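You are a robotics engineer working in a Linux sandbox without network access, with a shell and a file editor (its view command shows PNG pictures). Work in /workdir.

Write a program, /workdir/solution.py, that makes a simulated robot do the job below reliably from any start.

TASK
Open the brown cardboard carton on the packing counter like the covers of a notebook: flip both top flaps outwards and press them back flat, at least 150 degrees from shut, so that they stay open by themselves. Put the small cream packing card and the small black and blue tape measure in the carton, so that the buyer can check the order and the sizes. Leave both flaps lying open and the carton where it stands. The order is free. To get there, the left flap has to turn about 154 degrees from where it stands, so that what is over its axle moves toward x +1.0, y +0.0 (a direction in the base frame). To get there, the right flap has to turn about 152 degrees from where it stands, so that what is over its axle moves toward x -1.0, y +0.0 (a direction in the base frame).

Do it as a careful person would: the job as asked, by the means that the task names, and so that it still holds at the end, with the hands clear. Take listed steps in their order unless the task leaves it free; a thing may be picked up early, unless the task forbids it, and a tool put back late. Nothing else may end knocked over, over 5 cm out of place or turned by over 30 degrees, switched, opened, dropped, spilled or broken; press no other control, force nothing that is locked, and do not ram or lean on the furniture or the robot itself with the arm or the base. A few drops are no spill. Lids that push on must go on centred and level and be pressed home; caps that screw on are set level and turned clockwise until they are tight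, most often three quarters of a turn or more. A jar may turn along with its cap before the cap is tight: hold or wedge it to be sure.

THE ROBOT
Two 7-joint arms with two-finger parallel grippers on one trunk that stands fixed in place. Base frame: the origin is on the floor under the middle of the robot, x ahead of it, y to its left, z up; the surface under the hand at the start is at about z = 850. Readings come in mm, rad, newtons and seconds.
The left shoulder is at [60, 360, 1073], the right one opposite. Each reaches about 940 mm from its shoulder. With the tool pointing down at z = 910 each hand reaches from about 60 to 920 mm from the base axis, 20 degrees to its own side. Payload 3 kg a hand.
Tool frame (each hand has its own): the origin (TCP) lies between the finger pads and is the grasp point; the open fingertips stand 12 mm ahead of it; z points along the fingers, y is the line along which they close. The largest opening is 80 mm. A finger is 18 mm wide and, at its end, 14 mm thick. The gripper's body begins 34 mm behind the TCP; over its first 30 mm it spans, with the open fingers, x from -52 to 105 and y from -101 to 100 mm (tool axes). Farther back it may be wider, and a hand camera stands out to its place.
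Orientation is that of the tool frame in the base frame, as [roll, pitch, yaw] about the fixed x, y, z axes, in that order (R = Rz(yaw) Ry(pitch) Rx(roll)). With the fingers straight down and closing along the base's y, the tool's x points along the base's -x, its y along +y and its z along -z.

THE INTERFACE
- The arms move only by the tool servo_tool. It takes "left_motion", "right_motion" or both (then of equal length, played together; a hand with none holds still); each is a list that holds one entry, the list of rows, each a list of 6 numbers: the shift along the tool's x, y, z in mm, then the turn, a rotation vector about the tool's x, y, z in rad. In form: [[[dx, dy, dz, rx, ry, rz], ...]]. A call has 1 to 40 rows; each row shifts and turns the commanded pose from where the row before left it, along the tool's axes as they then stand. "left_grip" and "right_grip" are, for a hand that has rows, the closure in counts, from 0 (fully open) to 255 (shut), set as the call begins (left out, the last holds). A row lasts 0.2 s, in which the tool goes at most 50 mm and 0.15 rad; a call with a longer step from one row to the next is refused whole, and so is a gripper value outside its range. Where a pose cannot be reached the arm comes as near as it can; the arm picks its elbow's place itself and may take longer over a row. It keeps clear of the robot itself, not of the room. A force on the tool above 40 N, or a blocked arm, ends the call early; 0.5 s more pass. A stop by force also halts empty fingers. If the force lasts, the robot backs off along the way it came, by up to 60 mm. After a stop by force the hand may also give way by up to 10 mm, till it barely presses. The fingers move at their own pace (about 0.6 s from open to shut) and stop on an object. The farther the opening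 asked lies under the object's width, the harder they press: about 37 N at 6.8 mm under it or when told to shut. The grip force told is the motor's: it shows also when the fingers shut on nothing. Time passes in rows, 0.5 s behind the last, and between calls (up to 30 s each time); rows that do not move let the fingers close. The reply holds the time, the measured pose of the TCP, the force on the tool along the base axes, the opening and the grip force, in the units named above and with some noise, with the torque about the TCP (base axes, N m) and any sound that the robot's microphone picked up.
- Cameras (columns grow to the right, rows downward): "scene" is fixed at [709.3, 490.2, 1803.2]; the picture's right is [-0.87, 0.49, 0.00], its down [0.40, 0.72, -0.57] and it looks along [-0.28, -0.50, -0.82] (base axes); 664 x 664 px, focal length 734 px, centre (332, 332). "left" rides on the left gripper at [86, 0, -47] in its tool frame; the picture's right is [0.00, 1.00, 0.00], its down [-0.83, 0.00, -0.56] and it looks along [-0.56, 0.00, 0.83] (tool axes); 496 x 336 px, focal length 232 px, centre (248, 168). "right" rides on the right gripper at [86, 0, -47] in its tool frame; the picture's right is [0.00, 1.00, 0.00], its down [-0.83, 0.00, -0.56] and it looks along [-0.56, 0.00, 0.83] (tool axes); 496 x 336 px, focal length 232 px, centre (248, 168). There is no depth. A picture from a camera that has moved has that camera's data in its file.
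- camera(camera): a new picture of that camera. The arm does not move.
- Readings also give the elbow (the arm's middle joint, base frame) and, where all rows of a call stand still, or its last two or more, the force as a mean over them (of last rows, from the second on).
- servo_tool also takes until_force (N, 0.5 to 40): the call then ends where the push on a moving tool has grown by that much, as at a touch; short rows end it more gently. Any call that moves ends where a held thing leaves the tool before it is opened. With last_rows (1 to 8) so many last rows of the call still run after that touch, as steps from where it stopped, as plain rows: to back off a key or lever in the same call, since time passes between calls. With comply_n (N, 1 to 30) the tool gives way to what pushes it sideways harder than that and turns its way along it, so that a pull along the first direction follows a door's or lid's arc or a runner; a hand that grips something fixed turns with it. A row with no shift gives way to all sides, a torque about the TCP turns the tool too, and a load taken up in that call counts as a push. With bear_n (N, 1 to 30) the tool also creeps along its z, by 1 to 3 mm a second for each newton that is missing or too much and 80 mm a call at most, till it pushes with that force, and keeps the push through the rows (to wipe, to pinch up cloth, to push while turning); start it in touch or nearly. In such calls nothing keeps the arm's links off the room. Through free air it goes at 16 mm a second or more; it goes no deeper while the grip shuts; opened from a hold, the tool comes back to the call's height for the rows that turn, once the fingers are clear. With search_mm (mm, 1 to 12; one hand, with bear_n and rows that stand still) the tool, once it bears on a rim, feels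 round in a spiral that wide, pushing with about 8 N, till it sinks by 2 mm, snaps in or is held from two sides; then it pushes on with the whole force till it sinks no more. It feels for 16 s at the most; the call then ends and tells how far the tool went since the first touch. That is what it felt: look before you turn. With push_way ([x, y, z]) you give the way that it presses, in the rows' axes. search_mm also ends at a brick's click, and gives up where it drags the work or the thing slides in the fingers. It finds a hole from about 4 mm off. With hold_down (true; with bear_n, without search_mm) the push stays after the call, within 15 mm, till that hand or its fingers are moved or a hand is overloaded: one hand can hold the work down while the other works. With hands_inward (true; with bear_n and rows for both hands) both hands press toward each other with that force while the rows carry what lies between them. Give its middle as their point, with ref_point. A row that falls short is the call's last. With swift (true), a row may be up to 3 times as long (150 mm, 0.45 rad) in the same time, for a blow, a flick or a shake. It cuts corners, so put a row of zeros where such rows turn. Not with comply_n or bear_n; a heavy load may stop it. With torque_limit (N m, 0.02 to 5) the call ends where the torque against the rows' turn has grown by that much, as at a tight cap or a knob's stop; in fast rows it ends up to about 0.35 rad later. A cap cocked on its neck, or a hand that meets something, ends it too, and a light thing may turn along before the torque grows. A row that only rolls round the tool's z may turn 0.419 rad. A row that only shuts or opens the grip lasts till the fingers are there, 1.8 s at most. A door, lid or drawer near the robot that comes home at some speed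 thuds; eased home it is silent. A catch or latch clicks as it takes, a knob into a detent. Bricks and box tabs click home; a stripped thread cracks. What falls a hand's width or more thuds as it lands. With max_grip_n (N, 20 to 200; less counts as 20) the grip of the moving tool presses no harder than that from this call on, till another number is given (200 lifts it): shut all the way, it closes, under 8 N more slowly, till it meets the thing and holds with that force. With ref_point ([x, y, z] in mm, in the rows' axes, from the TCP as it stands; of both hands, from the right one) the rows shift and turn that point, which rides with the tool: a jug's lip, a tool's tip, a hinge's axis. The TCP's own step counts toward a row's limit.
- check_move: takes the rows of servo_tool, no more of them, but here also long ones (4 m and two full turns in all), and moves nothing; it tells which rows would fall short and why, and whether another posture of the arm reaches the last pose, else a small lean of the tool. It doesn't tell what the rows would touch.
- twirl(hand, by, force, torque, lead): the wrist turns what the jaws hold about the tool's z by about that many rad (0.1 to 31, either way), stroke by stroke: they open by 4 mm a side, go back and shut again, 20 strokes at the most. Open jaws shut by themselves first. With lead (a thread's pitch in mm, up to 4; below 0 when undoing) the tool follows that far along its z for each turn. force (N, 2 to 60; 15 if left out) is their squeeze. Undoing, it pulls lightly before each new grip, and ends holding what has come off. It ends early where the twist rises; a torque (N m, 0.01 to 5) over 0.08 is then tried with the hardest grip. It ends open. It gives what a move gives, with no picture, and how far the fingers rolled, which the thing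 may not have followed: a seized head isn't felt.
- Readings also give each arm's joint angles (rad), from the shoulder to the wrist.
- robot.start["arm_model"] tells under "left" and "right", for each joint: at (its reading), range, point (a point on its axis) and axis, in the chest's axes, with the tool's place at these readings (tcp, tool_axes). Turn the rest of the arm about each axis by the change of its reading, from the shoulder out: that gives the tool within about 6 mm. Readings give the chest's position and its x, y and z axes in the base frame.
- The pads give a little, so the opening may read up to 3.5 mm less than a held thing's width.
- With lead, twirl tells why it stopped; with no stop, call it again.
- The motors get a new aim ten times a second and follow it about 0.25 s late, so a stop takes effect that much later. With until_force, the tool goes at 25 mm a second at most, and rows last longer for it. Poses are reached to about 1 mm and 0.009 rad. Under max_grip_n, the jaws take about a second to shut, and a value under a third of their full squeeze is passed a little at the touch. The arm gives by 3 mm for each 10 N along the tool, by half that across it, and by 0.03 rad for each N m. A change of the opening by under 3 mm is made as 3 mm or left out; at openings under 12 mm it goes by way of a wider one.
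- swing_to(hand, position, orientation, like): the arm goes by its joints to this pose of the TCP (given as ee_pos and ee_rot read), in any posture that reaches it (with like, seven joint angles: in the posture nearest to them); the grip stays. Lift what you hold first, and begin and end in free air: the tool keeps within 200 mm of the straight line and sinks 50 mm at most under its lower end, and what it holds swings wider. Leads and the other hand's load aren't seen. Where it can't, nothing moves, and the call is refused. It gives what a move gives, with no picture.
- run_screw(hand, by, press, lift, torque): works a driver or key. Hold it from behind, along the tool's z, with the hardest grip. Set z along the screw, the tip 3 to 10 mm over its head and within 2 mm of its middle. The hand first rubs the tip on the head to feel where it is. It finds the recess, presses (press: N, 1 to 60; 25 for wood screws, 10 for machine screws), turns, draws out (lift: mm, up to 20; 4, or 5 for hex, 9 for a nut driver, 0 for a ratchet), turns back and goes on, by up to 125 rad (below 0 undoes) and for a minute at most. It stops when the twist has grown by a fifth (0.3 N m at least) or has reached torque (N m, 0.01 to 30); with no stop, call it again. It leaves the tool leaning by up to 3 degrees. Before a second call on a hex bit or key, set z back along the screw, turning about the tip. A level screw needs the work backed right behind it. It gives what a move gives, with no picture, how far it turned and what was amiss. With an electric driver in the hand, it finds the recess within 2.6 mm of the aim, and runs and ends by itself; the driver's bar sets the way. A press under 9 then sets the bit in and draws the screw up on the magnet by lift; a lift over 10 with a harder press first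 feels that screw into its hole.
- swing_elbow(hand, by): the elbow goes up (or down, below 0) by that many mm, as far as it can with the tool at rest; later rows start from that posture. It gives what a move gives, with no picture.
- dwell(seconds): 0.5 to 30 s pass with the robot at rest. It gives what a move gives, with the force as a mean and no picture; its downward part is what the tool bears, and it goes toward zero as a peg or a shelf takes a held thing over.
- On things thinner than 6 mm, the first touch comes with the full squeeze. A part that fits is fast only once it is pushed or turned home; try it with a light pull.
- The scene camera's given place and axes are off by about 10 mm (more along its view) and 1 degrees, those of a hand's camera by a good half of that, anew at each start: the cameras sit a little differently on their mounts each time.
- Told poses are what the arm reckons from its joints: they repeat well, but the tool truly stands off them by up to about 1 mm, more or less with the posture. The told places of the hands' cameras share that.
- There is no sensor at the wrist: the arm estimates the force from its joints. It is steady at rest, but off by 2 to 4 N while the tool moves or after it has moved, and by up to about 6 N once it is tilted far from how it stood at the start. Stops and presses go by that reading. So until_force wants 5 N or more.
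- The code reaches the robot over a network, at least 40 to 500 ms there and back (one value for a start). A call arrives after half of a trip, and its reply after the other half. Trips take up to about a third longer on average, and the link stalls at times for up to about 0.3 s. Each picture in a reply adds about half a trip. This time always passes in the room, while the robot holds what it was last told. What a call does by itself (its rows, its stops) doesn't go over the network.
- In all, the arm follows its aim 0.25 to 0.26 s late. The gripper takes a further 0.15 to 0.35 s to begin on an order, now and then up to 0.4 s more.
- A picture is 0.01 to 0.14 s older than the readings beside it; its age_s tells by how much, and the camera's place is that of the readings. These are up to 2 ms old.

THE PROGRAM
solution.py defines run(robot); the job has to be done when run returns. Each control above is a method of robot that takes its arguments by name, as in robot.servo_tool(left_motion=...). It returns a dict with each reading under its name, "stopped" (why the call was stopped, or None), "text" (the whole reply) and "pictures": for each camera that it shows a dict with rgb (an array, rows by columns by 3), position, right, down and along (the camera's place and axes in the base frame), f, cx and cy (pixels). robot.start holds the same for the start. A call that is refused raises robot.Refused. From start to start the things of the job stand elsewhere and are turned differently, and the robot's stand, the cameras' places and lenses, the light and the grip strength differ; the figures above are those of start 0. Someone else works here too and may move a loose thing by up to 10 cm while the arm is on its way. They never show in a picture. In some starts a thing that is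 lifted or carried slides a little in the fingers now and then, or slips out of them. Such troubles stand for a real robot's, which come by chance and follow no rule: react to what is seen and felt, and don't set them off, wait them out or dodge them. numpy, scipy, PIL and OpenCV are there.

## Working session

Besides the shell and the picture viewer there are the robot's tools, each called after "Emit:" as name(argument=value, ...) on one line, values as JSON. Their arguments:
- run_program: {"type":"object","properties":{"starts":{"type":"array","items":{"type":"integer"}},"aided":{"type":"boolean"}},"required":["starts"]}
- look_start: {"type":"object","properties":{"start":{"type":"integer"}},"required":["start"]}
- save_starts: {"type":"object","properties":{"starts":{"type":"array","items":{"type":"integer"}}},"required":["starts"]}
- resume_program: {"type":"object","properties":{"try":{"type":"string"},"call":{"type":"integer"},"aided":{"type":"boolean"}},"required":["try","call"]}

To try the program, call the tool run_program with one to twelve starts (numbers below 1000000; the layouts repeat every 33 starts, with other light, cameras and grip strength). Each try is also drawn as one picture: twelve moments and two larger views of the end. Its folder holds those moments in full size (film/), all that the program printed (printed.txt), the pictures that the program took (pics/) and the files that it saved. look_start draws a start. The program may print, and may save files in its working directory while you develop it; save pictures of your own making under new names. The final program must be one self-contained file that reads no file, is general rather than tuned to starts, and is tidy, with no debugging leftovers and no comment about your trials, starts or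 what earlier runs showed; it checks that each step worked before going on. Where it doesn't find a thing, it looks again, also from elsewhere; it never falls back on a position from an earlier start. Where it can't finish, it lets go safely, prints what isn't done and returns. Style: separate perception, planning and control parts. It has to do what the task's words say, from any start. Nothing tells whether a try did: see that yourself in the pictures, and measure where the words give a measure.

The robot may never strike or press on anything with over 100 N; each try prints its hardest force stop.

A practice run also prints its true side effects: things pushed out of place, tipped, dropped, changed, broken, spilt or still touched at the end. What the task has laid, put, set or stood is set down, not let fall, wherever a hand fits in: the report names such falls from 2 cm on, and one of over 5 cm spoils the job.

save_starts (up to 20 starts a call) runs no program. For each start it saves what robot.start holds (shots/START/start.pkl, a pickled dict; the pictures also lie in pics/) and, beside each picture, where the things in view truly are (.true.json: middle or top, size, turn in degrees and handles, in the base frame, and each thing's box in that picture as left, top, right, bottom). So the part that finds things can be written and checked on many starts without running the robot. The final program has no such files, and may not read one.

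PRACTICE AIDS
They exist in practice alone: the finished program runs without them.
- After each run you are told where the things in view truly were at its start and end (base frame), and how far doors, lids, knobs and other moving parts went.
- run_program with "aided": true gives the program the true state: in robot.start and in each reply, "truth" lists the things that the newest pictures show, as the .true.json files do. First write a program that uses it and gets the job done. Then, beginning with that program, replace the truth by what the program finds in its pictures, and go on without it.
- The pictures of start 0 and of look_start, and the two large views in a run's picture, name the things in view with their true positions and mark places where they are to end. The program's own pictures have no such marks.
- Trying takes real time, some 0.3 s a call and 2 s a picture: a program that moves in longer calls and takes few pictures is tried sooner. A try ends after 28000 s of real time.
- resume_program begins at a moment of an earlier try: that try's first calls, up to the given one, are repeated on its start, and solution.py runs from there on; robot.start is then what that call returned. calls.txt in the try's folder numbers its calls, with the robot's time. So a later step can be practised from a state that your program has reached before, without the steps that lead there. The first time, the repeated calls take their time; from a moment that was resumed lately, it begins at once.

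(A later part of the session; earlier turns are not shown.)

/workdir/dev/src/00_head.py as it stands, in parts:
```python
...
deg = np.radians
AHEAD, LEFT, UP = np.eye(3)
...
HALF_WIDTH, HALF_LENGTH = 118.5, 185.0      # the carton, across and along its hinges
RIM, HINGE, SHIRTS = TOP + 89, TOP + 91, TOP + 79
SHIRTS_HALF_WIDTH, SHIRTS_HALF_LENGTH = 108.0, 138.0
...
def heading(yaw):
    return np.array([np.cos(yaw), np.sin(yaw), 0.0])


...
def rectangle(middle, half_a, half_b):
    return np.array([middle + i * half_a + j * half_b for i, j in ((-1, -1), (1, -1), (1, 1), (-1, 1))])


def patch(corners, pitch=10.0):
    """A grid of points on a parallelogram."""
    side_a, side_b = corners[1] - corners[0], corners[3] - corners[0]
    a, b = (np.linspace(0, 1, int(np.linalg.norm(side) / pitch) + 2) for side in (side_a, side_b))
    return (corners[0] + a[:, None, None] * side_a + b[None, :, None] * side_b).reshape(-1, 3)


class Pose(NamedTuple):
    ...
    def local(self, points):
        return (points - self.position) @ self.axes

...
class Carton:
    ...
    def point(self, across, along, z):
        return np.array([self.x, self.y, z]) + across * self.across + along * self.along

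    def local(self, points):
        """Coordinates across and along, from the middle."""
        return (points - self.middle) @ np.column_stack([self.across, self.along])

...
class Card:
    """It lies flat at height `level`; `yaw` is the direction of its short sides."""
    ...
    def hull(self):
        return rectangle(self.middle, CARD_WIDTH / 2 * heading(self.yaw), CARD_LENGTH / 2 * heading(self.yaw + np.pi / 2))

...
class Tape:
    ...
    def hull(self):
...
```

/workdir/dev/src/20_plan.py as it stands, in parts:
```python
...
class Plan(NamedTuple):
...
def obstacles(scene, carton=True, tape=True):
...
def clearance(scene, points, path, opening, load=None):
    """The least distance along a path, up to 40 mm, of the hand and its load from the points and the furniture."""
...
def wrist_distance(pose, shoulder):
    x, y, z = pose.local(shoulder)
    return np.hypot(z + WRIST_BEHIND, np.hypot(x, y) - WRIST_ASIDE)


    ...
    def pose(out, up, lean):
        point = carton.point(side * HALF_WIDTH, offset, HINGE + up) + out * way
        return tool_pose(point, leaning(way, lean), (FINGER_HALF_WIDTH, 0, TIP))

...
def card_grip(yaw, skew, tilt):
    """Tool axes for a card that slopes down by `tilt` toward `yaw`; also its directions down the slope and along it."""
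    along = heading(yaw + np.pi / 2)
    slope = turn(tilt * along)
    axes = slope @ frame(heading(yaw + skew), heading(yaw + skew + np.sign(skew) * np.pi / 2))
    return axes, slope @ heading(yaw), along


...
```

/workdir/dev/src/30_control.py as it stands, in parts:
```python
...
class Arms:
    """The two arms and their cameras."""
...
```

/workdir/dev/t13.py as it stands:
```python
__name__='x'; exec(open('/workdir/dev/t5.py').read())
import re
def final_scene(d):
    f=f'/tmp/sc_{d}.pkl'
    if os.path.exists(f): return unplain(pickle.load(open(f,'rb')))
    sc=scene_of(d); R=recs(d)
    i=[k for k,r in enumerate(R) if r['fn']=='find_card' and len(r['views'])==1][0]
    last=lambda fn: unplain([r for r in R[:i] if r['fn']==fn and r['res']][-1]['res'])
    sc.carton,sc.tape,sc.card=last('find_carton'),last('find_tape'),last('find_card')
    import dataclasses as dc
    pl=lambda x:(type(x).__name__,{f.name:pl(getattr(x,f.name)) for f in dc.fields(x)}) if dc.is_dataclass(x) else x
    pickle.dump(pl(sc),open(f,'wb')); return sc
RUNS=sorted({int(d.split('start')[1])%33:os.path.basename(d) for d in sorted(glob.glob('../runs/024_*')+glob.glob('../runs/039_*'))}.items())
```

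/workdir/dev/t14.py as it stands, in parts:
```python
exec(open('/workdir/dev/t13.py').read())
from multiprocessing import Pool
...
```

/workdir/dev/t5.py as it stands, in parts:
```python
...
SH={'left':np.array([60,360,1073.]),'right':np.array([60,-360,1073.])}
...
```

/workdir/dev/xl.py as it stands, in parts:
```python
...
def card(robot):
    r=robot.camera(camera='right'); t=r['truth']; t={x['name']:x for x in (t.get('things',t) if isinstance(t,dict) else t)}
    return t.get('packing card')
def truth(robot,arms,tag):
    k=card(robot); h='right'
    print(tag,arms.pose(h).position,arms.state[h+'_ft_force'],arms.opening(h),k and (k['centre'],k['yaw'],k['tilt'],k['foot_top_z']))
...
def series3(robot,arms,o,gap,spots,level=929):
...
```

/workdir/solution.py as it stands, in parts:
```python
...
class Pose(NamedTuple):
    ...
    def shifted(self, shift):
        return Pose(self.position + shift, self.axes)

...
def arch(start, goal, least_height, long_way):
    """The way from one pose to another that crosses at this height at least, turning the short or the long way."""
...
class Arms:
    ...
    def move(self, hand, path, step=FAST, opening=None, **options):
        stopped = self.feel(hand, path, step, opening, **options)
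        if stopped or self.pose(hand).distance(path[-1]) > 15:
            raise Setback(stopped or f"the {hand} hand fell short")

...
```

```bash
cd /workdir; ls runs/039_start12/film; grep -n "put_card" -A75 runs/039_start12/log.txt | sed -n 40,75p | cut -c1-170
```

```text
00_0s.png
01_45s.png
02_75s.png
03_94s.png
04_123s.png
05_159s.png
06_200s.png
07_232s.png
08_291s.png
09_347s.png
10_430s.png
11_507s.png
117-      #119 199.7 r 18 [ 416.7 -526.2  939.7] F [-3.0, 0.1, -2.3] w 79.9 q [-0.2 -0.2 -0.6  2.8  1.4  0.9 -0.6] ez 1396.0 
118-    [30] find_card 1 [ 453.9 -470.9  850.5] 1  err [-0.1 -1.9  0.5 -0.4] 0.0s
119-      #121 205.2 r 15 [ 450.9 -495.3  869.8] F [-4.3, 0.2, -1.9] w 79.9 q [-0.1  0.1 -0.5  2.7  1.7  1.  -0.8] ez 1378.1 
120-      #122 207.0 r 5 [ 450.4 -495.2  890.3] F [-4.3, -0.7, -3.3] w 79.9 q [-0.1  0.  -0.5  2.7  1.6  1.  -0.8] ez 1386.0 
121-      #123 209.1 r 3 [ 450.5 -495.2  890.3] F [-4.2, -0.7, -3.5] w 0.3 q [-0.1  0.  -0.5  2.7  1.6  1.  -0.8] ez 1386.0 
122-      #124 210.2 r 2 [ 456.5 -494.6  906.7] F [-5.5, 0.0, -4.3] w 0.3 q [-0.1 -0.  -0.5  2.7  1.6  1.  -0.7] ez 1390.1 
123-    [31] find_card 1 None 0.1s
124-      #126 213.1 r 5 [ 549.8 -495.1  966.5] F [-4.6, -0.6, -3.2] w 0.3 q [-0.   0.  -0.4  2.5  1.6  0.9 -0.5] ez 1387.9 
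125-    plan right [ 722.   -15.8 1058.4] z [0.38, 0.54, -0.75] cost 74 room 12 open 80 1.9s
126-      #128 221.2 r 28 [ 725.2  -15.6 1056. ] F [-2.5, -0.9, -0.1] w 0.0 q [0.4 0.4 0.1 1.8 0.7 0.4 1.2] ez 1330.8 
127-      #129 222.7 r 4 [ 720.4  -16.7 1011.4] F [-5.0, -0.4, 4.2] w 0.0 q [0.4 0.5 0.1 1.8 0.8 0.4 1.1] ez 1320.1 
128-      #130 227.8 r 29 [723.  -15.3 992.2] F [-4.4, -2.4, 1.9] w 0.0 q [0.3 0.5 0.2 1.8 0.9 0.3 1. ] ez 1312.1 stopped in row 22 (right hand): the force on the tool ch
129-      #131 229.3 r 4 [723.4 -14.9 997.5] F [-3.0, -1.3, -2.4] w 0.0 q [0.3 0.5 0.2 1.8 0.9 0.3 1. ] ez 1314.1 
130-    card before [751.0, -11.0, 948.0] 61 [890.0, 1006.0]
131-      #132 231.6 r 3 [723.3 -14.8 997.6] F [-3.0, -0.8, -2.7] w 79.9 q [0.3 0.5 0.2 1.8 0.9 0.3 1. ] ez 1314.1 
132-    card after [751.0, -12.0, 948.0] 63 [889.0, 1007.0]
133-      #133 234.6 r 10 [693.8 -19.1 977.7] F [-0.5, -0.2, -0.4] w 79.9 q [0.3 0.5 0.2 1.9 0.9 0.3 1. ] ez 1322.0 
134-      #134 236.0 r 3 [ 692.5  -18.7 1087.5] F [-2.1, 0.0, -2.9] w 79.9 q [0.4 0.3 0.1 1.9 0.7 0.4 1.2] ez 1354.0 
135-      #136 241.3 r 22 [ 531.7 -334.4 1297.6] F [-1.5, 1.1, -0.8] w 79.9 q [ 0.1 -0.3 -0.1  1.8  0.   1.6 -0.9] ez 1400.1 
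136-      #137 243.2 r 3 [ 531.9 -334.8 1297.3] F [-1.6, 1.3, -0.9] w 0.0 q [ 0.1 -0.3 -0.1  1.8  0.   1.6 -0.9] ez 1400.1 
137-take_stock
138-    [32] find_carton 2 [663.7 -36.5 -69.3 169.  165.7] err [0.7 1.5 0.7] true 167.6 164.8 0.2s
139-    [33] find_tape 2 [ 616.  -120.2  962.5] 21 True err [ 2.  -1.2  1.5 -0.1] 0.8s
140-    [34] find_card 2 None 0.1s
141-      #140 247.3 l 8 [ 560.1   70.  1234.8] F [0.6, 1.1, 0.7] w 0.0 q [0.3 0.1 0.2 1.6 0.2 1.5 0.5] ez 1381.8 
142-    [35] find_card 9 None 0.6s
143-      #154 264.7 l 8 [ 561.2  -51.4 1235.5] F [-0.1, 0.9, 1.0] w 0.0 q [ 0.6  0.6  0.3  0.8 -0.2  2.   0.8] ez 1289.0 
144-    [36] find_card 9 None 0.8s
145-      #168 281.9 l 8 [ 633.7   66.6 1235.3] F [0.4, 1.0, 2.0] w 0.0 q [0.4 0.7 0.2 0.6 0.  2.1 0.3] ez 1265.1 
146-    [37] find_card 9 [589.9 827.1 850.5] -87  err [-159.1  839.1  -97.5  -73.3] 0.3s
147:put_card
148-    plan left [412.7 771.1 939.4] z [0.71, 0.5, -0.5] cost 227 room 23 open 80 4.3s
149-    plan left [591.  804.9 969.4] z [-0.02, 0.5, -0.87] cost 0 room 38 open 80 1.1s
150-      #184 303.2 l 18 [590.2 803.4 967.6] F [0.2, 2.0, 0.1] w 79.9 q [-0.2  0.5 -0.5  1.9 -0.4  0.6 -1.8] ez 1320.1 
151-    [38] find_card 1 None 0.1s
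152-  SETBACK the card is not where it was
```

```bash
cd /workdir; grep -n "put_card" -A75 runs/039_start2/log.txt | grep "#11[0-9]\|#12[0-9]\|plan" | cut -c1-150 | tail -14; grep find_carton runs/039_start2/log.txt | tail -2; cat > dev/x1.py <<'EOF'
def run(robot):
    arms=Arms(robot); h='right'; skew=deg(46); tilt=deg(46)
    t=robot.camera(camera='right')['truth']; k=card(robot); a=arms.pose(h)
    print(a.local(np.array(k['centre'],float)),k['yaw'])
EOF
```

```text
112-      #114 179.8 r 5 [ 298.3 -466.3  890.7] F [-0.9, -0.6, -1.6] w 79.9 q [ 0.2 -0.4 -1.4  3.   0.8  0.9 -0.6] ez 1364.0 
113-      #115 181.8 r 3 [ 298.4 -466.1  891.6] F [-0.7, -0.8, 3.2] w 0.0 q [ 0.2 -0.5 -1.4  3.   0.8  0.9 -0.6] ez 1362.9 
114-      #116 182.8 r 2 [ 303.4 -466.6  905.7] F [-0.6, 0.5, -0.4] w 0.0 q [ 0.1 -0.5 -1.3  3.   0.7  1.  -0.5] ez 1362.0 
116-      #118 184.6 r 5 [ 398.  -465.3  965.5] F [0.2, -1.4, -1.8] w 0.0 q [ 0.3 -0.5 -1.1  2.8  1.   0.9 -0.3] ez 1366.1 
117-    plan right [ 547.5   -7.5 1058.4] z [0.15, 0.78, -0.6] cost 7 room 32 open 80 2.7s
118-      #120 191.8 r 28 [ 546.9   -8.2 1059.4] F [-1.9, -1.1, -1.7] w 0.0 q [ 0.6  0.  -0.1  2.2  1.4  0.7  0.5] ez 1387.1 
119-      #121 193.2 r 4 [ 548.    -7.6 1008.6] F [-1.0, -0.7, -0.9] w 0.0 q [ 0.6  0.1 -0.1  2.2  1.5  0.7  0.4] ez 1378.1 
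120-      #122 198.4 r 26 [546.3  -6.7 990.8] F [-1.4, -0.3, 1.3] w 0.0 q [ 0.6  0.1 -0.1  2.2  1.5  0.6  0.4] ez 1373.9 stopped in row 23 (right hand
121-      #123 199.8 r 4 [547.7  -7.4 995.8] F [-0.1, -1.4, -1.9] w 0.0 q [ 0.6  0.1 -0.1  2.2  1.5  0.6  0.4] ez 1375.0 
123-      #124 201.7 r 3 [547.6  -7.3 995.9] F [-0.3, -1.3, -1.9] w 79.6 q [ 0.6  0.1 -0.1  2.2  1.5  0.6  0.4] ez 1375.0 
125-      #125 204.2 r 9 [519.3 -14.6 977.7] F [0.6, -0.9, -1.8] w 79.6 q [ 0.6  0.1 -0.   2.3  1.6  0.6  0.3] ez 1378.9 
126-      #126 205.4 r 3 [ 518.8  -16.3 1087.3] F [0.1, -2.0, -1.6] w 79.6 q [ 0.6 -0.1 -0.   2.3  1.3  0.7  0.6] ez 1396.1 
127-      #128 210.5 r 22 [ 428.1 -243.9 1294.6] F [0.2, -0.3, -1.6] w 79.6 q [ 0.5 -0.5 -0.2  2.  -0.   1.7 -0.6] ez 1390.9 
128-      #129 212.5 r 3 [ 428.3 -243.9 1294.5] F [0.3, -0.3, -1.7] w 0.0 q [ 0.5 -0.5 -0.2  2.  -0.   1.7 -0.6] ez 1390.9 
    [20] find_carton 2 [511.9  51.6   0.  169.2 165.7] err [-2.1  0.6  0. ] true 169.4 165.5 0.2s
    [31] find_carton 2 [511.9  51.6  -0.  169.3 165.8] err [-2.1  0.6 -0. ] true 169.5 165.6 0.2s
```

```bash
cd /workdir; for d in runs/024_* runs/039_*; do echo $d $(grep -B22 "find_card 1 None" $d/log.txt | grep "plan" | tail -1 | cut -c1-100); done
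```

```text
runs/024_start10 plan right [ 364.1 -510.7 939.4] z [0.62, 0.65, -0.44] cost 27 room 11 open 80 0.4s
runs/024_start11 plan right [ 315. -496.6 939.4] z [0.63, 0.64, -0.44] cost 27 room 11 open 80 0.4s
runs/024_start12 plan right [ 414.6 -526.8 939.4] z [0.71, 0.5, -0.5] cost 27 room 22 open 80 0.6s
runs/024_start23 plan right [ 465.2 -474.3 939.4] z [0.72, 0.49, -0.5] cost 27 room 22 open 80 0.8s
runs/024_start25 plan right [ 464. -477. 939.4] z [0.71, 0.5, -0.5] cost 27 room 21 open 80 0.5s
runs/024_start3 plan right [ 316. -477.7 939.4] z [0.57, 0.72, -0.4] cost 27 room 5 open 80 0.5s
runs/024_start4 plan right [ 266.3 -525.7 939.4] z [0.63, 0.64, -0.44] cost 27 room 10 open 80 0.6s
runs/024_start5 plan right [ 481.6 -369.4 969.4] z [-0.5, -0.0, -0.87] cost 0 room 15 open 80 0.3s
runs/024_start7 plan right [ 315.2 -153.2 939.4] z [0.72, -0.49, -0.5] cost 47 room 23 open 80 0.6s
runs/024_start9 plan right [ 265.4 -162.4 939.4] z [0.64, -0.63, -0.44] cost 65 room 12 open 80 0.4s
runs/039_start0 plan right [ 266.5 -157.7 939.4] z [0.72, -0.49, -0.5] cost 65 room 20 open 80 0.8s
runs/039_start1 plan right [ 264.6 -158.9 939.4] z [0.64, -0.63, -0.44] cost 65 room 12 open 80 0.8s
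runs/039_start11 plan right [ 316. -497.4 939.4] z [0.62, 0.65, -0.44] cost 27 room 10 open 80 0.5s
runs/039_start12 plan left [591. 804.9 969.4] z [-0.02, 0.5, -0.87] cost 0 room 38 open 80 1.1s
runs/039_start13 plan right [ 265.3 -495.7 939.4] z [0.58, 0.71, -0.4] cost 27 room 5 open 80 1.1s
runs/039_start14 plan right [ 366.3 -479.5 939.4] z [0.63, 0.64, -0.44] cost 27 room 11 open 80 0.5s
runs/039_start15 plan right [ 216.1 -560.2 939.4] z [0.64, 0.63, -0.44] cost 27 room 11 open 80 0.8s
runs/039_start2 plan right [ 263.6 -496. 939.4] z [0.57, 0.72, -0.4] cost 27 room 4 open 80 0.4s
runs/039_start5 plan right [ 314.5 -496.6 939.4] z [0.63, 0.64, -0.44] cost 27 room 11 open 80 0.5s
runs/039_start6 plan right [ 363.8 -174.5 939.4] z [0.72, -0.49, -0.5] cost 65 room 22 open 80 0.6s
runs/039_start8 plan right [ 215.5 -170. 939.4] z [0.62, -0.65, -0.44] cost 47 room 10 open 80 0.5s
runs/039_start9 plan right [ 265.7 -161.8 939.4] z [0.63, -0.64, -0.44] cost 65 room 10 open 80 0.8s
```

```bash
cd /workdir; grep -n "find_card 1 None" -A3 runs/039_start6/log.txt | tail -5 | cut -c1-150; cd dev; cat > t15.py <<'EOF'
exec(open('/workdir/dev/t13.py').read())
sc=final_scene('039_start6'); c=sc.carton; print(c,sc.tape)
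sh=patch(rectangle(c.point(0,0,SHIRTS),SHIRTS_HALF_WIDTH*c.across,SHIRTS_HALF_LENGTH*c.along),12.)
pts=np.concatenate([obstacles(sc),sh]); skew=deg(-30)
for tilt in deg([36,40]):
  for yaw,ac,al in itertools.product(deg(np.arange(0,360,15)),(0,-30,30),(100,112)):
    goal=Card(*c.point(ac,al,0)[:2],c.yaw+yaw,SHIRTS)
    axes,slope,sw=card_grip(goal.yaw,skew,tilt)
    down=Pose(goal.middle+38*heading(goal.yaw)-np.sign(skew)*26*sw+3*UP-64*slope,axes)
    room=clearance(sc,pts,[down],14)
    if room>1: print(np.degrees([tilt,goal.yaw]),ac,al,down.position,round(room,1),np.min([HALF_WIDTH,HALF_LENGTH]-np.abs(c.local(goal.hull()))).round(),wrist_distance(down,SH['right']).round())
EOF
python3 t15.py
```

```text
111:    [28] find_card 1 None 0.1s
112-      #114 178.7 r 7 [ 468.3 -202.9 1026.2] F [-1.8, -0.4, -0.7] w 0.0 q [ 0.3 -0.3  0.4  2.7 -1.3  0.9  0.3] ez 1397.0 
113-    plan right [ 634.   106.7 1058.4] z [0.45, -0.49, -0.75] cost 38 room 14 open 80 1.8s
114-      #116 183.4 r 15 [ 632.3  108.3 1058.3] F [-1.1, -1.3, 2.0] w 0.0 q [ 0.6  0.7  0.4  1.1 -1.   1.5 -0.4] ez 1255.0 
Carton(x=np.float64(630.6373419381769), y=np.float64(80.54603089473379), yaw=np.float64(1.3354027603153282), plus_angle=np.float64(2.9107206731578485), minus_angle=np.float64(2.951294011789346)) Tape(x=np.float64(517.038054220063), y=np.float64(51.48353563478312), yaw=np.float64(1.3822499448813312), level=929.0, upright=True)
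[ 36.  361.5] 0 112 [507.3 132.3 970.1] 2.9 20.0 576.0
[ 36.  361.5] -30 112 [500.3 103.1 970.1] 1.0 17.0 547.0
[ 36.  361.5] 30 112 [514.3 161.5 970.1] 1.2 17.0 606.0
[ 36.  376.5] 0 112 [501.1 127.7 970.1] 8.0 8.0 522.0
[ 36.  376.5] -30 112 [494.1  98.5 970.1] 2.3 8.0 493.0
[ 36.  376.5] 30 112 [508.1 156.9 970.1] 8.5 8.0 551.0
[ 36.  391.5] 0 112 [496.4 121.6 970.1] 5.5 1.0 475.0
[ 36.  391.5] -30 112 [489.4  92.5 970.1] 2.1 1.0 446.0
[ 36.  391.5] 30 112 [503.4 150.8 970.1] 4.8 1.0 504.0
[ 40.  361.5] 0 112 [510.  132.4 973.6] 6.3 20.0 582.0
[ 40.  361.5] -30 112 [503.  103.2 973.6] 4.6 17.0 553.0
[ 40.  361.5] 30 112 [517.  161.5 973.6] 4.6 17.0 611.0
[ 40.  376.5] 0 100 [515.4 125.7 973.6] 2.3 20.0 533.0
[ 40.  376.5] 0 112 [503.8 128.5 973.6] 11.3 8.0 529.0
[ 40.  376.5] -30 112 [496.8  99.3 973.6] 2.7 8.0 500.0
[ 40.  376.5] 30 100 [522.4 154.8 973.6] 1.7 15.0 562.0
[ 40.  376.5] 30 112 [510.8 157.6 973.6] 11.6 8.0 559.0
[ 40.  391.5] 0 112 [498.7 123.1 973.6] 9.0 1.0 483.0
[ 40.  391.5] -30 112 [491.7  93.9 973.6] 1.7 1.0 454.0
[ 40.  391.5] 30 112 [505.7 152.2 973.6] 8.7 1.0 512.0
```

```bash
cd /workdir; cat > dev/x1.py <<'EOF'
def run(robot):
    arms=Arms(robot); h='right'
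    axes,_,_=card_grip(deg(16.5),deg(-30),deg(38))
    p=Pose(np.array([504.,134.,972.]),axes)
    a=arms.pose(h)
    arms.move(h,arch(a,p.shifted(70*UP),1100,False),30.0); print(arms.state[h+'_joint angles'])
    arms.move(h,[p.shifted(10*UP)],15.0)
    truth(robot,arms,'above'); print(arms.state[h+'_joint angles'])
    rng=np.random.default_rng(0)
    series3(robot,arms,14,3,[(round(rng.uniform(-3,2)),round(rng.uniform(-5,20))) for i in range(16)])
EOF
cd dev; cat src/*.py xl.py x1.py > ../solution.py
```

```text
(no output)
```

Emit:
resume_program(try="039_start6", call=114, aided=true)

```text
start 6: the program ran to its end; ended at 207 s after 27 calls; force stops 0; side effects: packing card was let fall 3 cm into its place; picture: runs/040_start6/film.png
truly, at the start (base frame, mm): left flap middle [645.0, 139.0, 952.0], turned to 10.8 degrees (shut 0.0, open 170.0); right flap middle [615.0, 19.0, 954.0], turned to 12.9 degrees (shut 0.0, open 170.0); packing card middle [510.0, -370.0, 850.0], turned -90.0 degrees; unsealed red-marked Brivenn t-shirt carton middle [630.0, 79.0, 895.0], turned -104.0 degrees; tape measure middle [633.0, 372.0, 883.0], turned 65.0 degrees; rubber stamp middle [680.0, -280.0, 889.0], turned -90.0 degrees; bagged t-shirt middle [631.0, 77.0, 917.0]; bagged t-shirt middle [629.0, 79.0, 892.0]
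truly, at the end (base frame, mm): left flap middle [673.0, 250.0, 952.0], turned to 169.0 degrees (shut 0.0, open 170.0); right flap middle [590.0, -91.0, 951.0], turned to 170.0 degrees (shut 0.0, open 170.0); packing card middle [592.0, 194.0, 942.0], turned 48.0 degrees; unsealed red-marked Brivenn t-shirt carton middle [632.0, 80.0, 895.0], turned -104.0 degrees; tape measure middle [499.0, 37.0, 961.0], turned 78.0 degrees; bagged t-shirt middle [634.0, 68.0, 917.0]; bagged t-shirt middle [629.0, 76.0, 892.0]; bagged t-shirt middle [627.0, 78.0, 867.0]; water bottle middle [900.0, 150.0, 956.0], turned -90.0 degrees; lid middle [900.0, 150.0, 1060.0], turned -90.0 degrees; tumbler middle [900.0, 270.0, 896.0], turned -90.0 degrees
truly, parts that move: left flap turns from 0 (shut) to 170 (open) degrees: 10.8 at the start, 2.9 to 169 on the way, 169 at the end; right flap turns from 0 (shut) to 170 (open) degrees: 12.9 at the start, 12.9 to 170 on the way, 170 at the end; cash box key turns from 0 (shut) to 90 (open) degrees: 0 at the start, 0 to 0 on the way, 0 at the end; cash box lid turns from 0 (shut) to 105 (open) degrees: -0 at the start, -0 to -0 on the way, -0 at the end
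[0.559, 0.4, 0.572, 1.836, -1.346, 1.276, 0.152]
above [505.4 134.2 987. ] [0.7, 0.4, 12.1] 0.5 ([534.0, 114.0, 972.0], -74.0, 38, [942.0, 1001.0])
[0.59, 0.492, 0.536, 1.841, -1.419, 1.274, 0.227]
(0, 2) w 1.8 d 12 [929.0, 997.0] -> n -1 s 13 side -10 yaw 9.0 41 [929.0, 980.0]
(-3, -5) w 0.0 d 13 [932.0, 989.0] -> n -5 s 5 side 4 yaw -1.0 41 [929.0, 979.0]
(1, 18) w 0.0 d 11 [933.0, 988.0] -> n 30 s 70 side 40 yaw 115.0 9 [929.0, 954.0]
```

```bash
cd /workdir; cat > dev/x1.py <<'EOF'
def run(robot):
    arms=Arms(robot); h='right'
    axes,_,_=card_grip(deg(10),deg(-30),deg(84))
    p=Pose(np.array([630.,125.,996.]),axes)
    a=arms.pose(h)
    arms.move(h,arch(a,p.shifted(70*UP),1100,False),30.0); print(arms.state[h+'_joint angles'])
    arms.move(h,[p.shifted(10*UP)],15.0)
    truth(robot,arms,'above'); print(arms.state[h+'_joint angles'])
    rng=np.random.default_rng(0)
    series3(robot,arms,14,3,[(round(rng.uniform(-30,50)),round(rng.uniform(-20,20))) for i in range(16)])
EOF
cd dev; cat src/*.py xl.py x1.py > ../solution.py
```

```text
(no output)
```

Emit:
resume_program(try="039_start6", call=114, aided=true)

```text
start 6: the program crashed; ended at 184 s after 1 calls; force stops 0; side effects: packing slip is still touched; picture: runs/041_start6/film.png
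truly, at the start (base frame, mm): left flap middle [645.0, 139.0, 952.0], turned to 10.8 degrees (shut 0.0, open 170.0); right flap middle [615.0, 19.0, 954.0], turned to 12.9 degrees (shut 0.0, open 170.0); packing card middle [510.0, -370.0, 850.0], turned -90.0 degrees; unsealed red-marked Brivenn t-shirt carton middle [630.0, 79.0, 895.0], turned -104.0 degrees; tape measure middle [633.0, 372.0, 883.0], turned 65.0 degrees; rubber stamp middle [680.0, -280.0, 889.0], turned -90.0 degrees; bagged t-shirt middle [631.0, 77.0, 917.0]; bagged t-shirt middle [629.0, 79.0, 892.0]
truly, at the end (base frame, mm): left flap middle [672.0, 250.0, 955.0], turned to 165.9 degrees (shut 0.0, open 170.0); right flap middle [590.0, -90.0, 953.0], turned to 168.0 degrees (shut 0.0, open 170.0); packing card middle [630.0, 86.0, 1072.0], turned -80.0 degrees; unsealed red-marked Brivenn t-shirt carton middle [631.0, 80.0, 895.0], turned -104.0 degrees; tape measure middle [515.0, 48.0, 962.0], turned 76.0 degrees; bagged t-shirt middle [631.0, 76.0, 917.0]; bagged t-shirt middle [629.0, 78.0, 892.0]; bagged t-shirt middle [627.0, 80.0, 867.0]; lid middle [900.0, 150.0, 1060.0], turned -90.0 degrees; water bottle middle [900.0, 150.0, 956.0], turned -90.0 degrees; tumbler middle [900.0, 270.0, 896.0], turned -90.0 degrees; tape dispenser middle [910.0, -70.0, 886.0], turned -90.0 degrees; top packing counter drawer middle [613.0, 100.0, 662.0], slid to 0.0 (shut 0.0, open 488.0)
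truly, parts that move: left flap turns from 0 (shut) to 170 (open) degrees: 10.8 at the start, 10.8 to 165.9 on the way, 165.9 at the end; right flap turns from 0 (shut) to 170 (open) degrees: 12.9 at the start, 12.9 to 168 on the way, 168 at the end; cash box key turns from 0 (shut) to 90 (open) degrees: 0 at the start, 0 to 0 on the way, 0 at the end; top packing counter drawer slides from 0 (shut) to 488 (open) mm: 0 at the start, 0 to 0 on the way, 0 at the end
Traceback (most recent call last):
  File "solution.py", line 1592, in run
    arms.move(h,arch(a,p.shifted(70*UP),1100,False),30.0); print(arms.state[h+'_joint angles'])
    ~~~~~~~~~^^^^^^^^^^^^^^^^^^^^^^^^^^^^^^^^^^^^^^^^^^^^
  File "solution.py", line 1218, in move
    raise Setback(stopped or f"the {hand} hand fell short")
<run_path>.Setback: the right hand fell short
```

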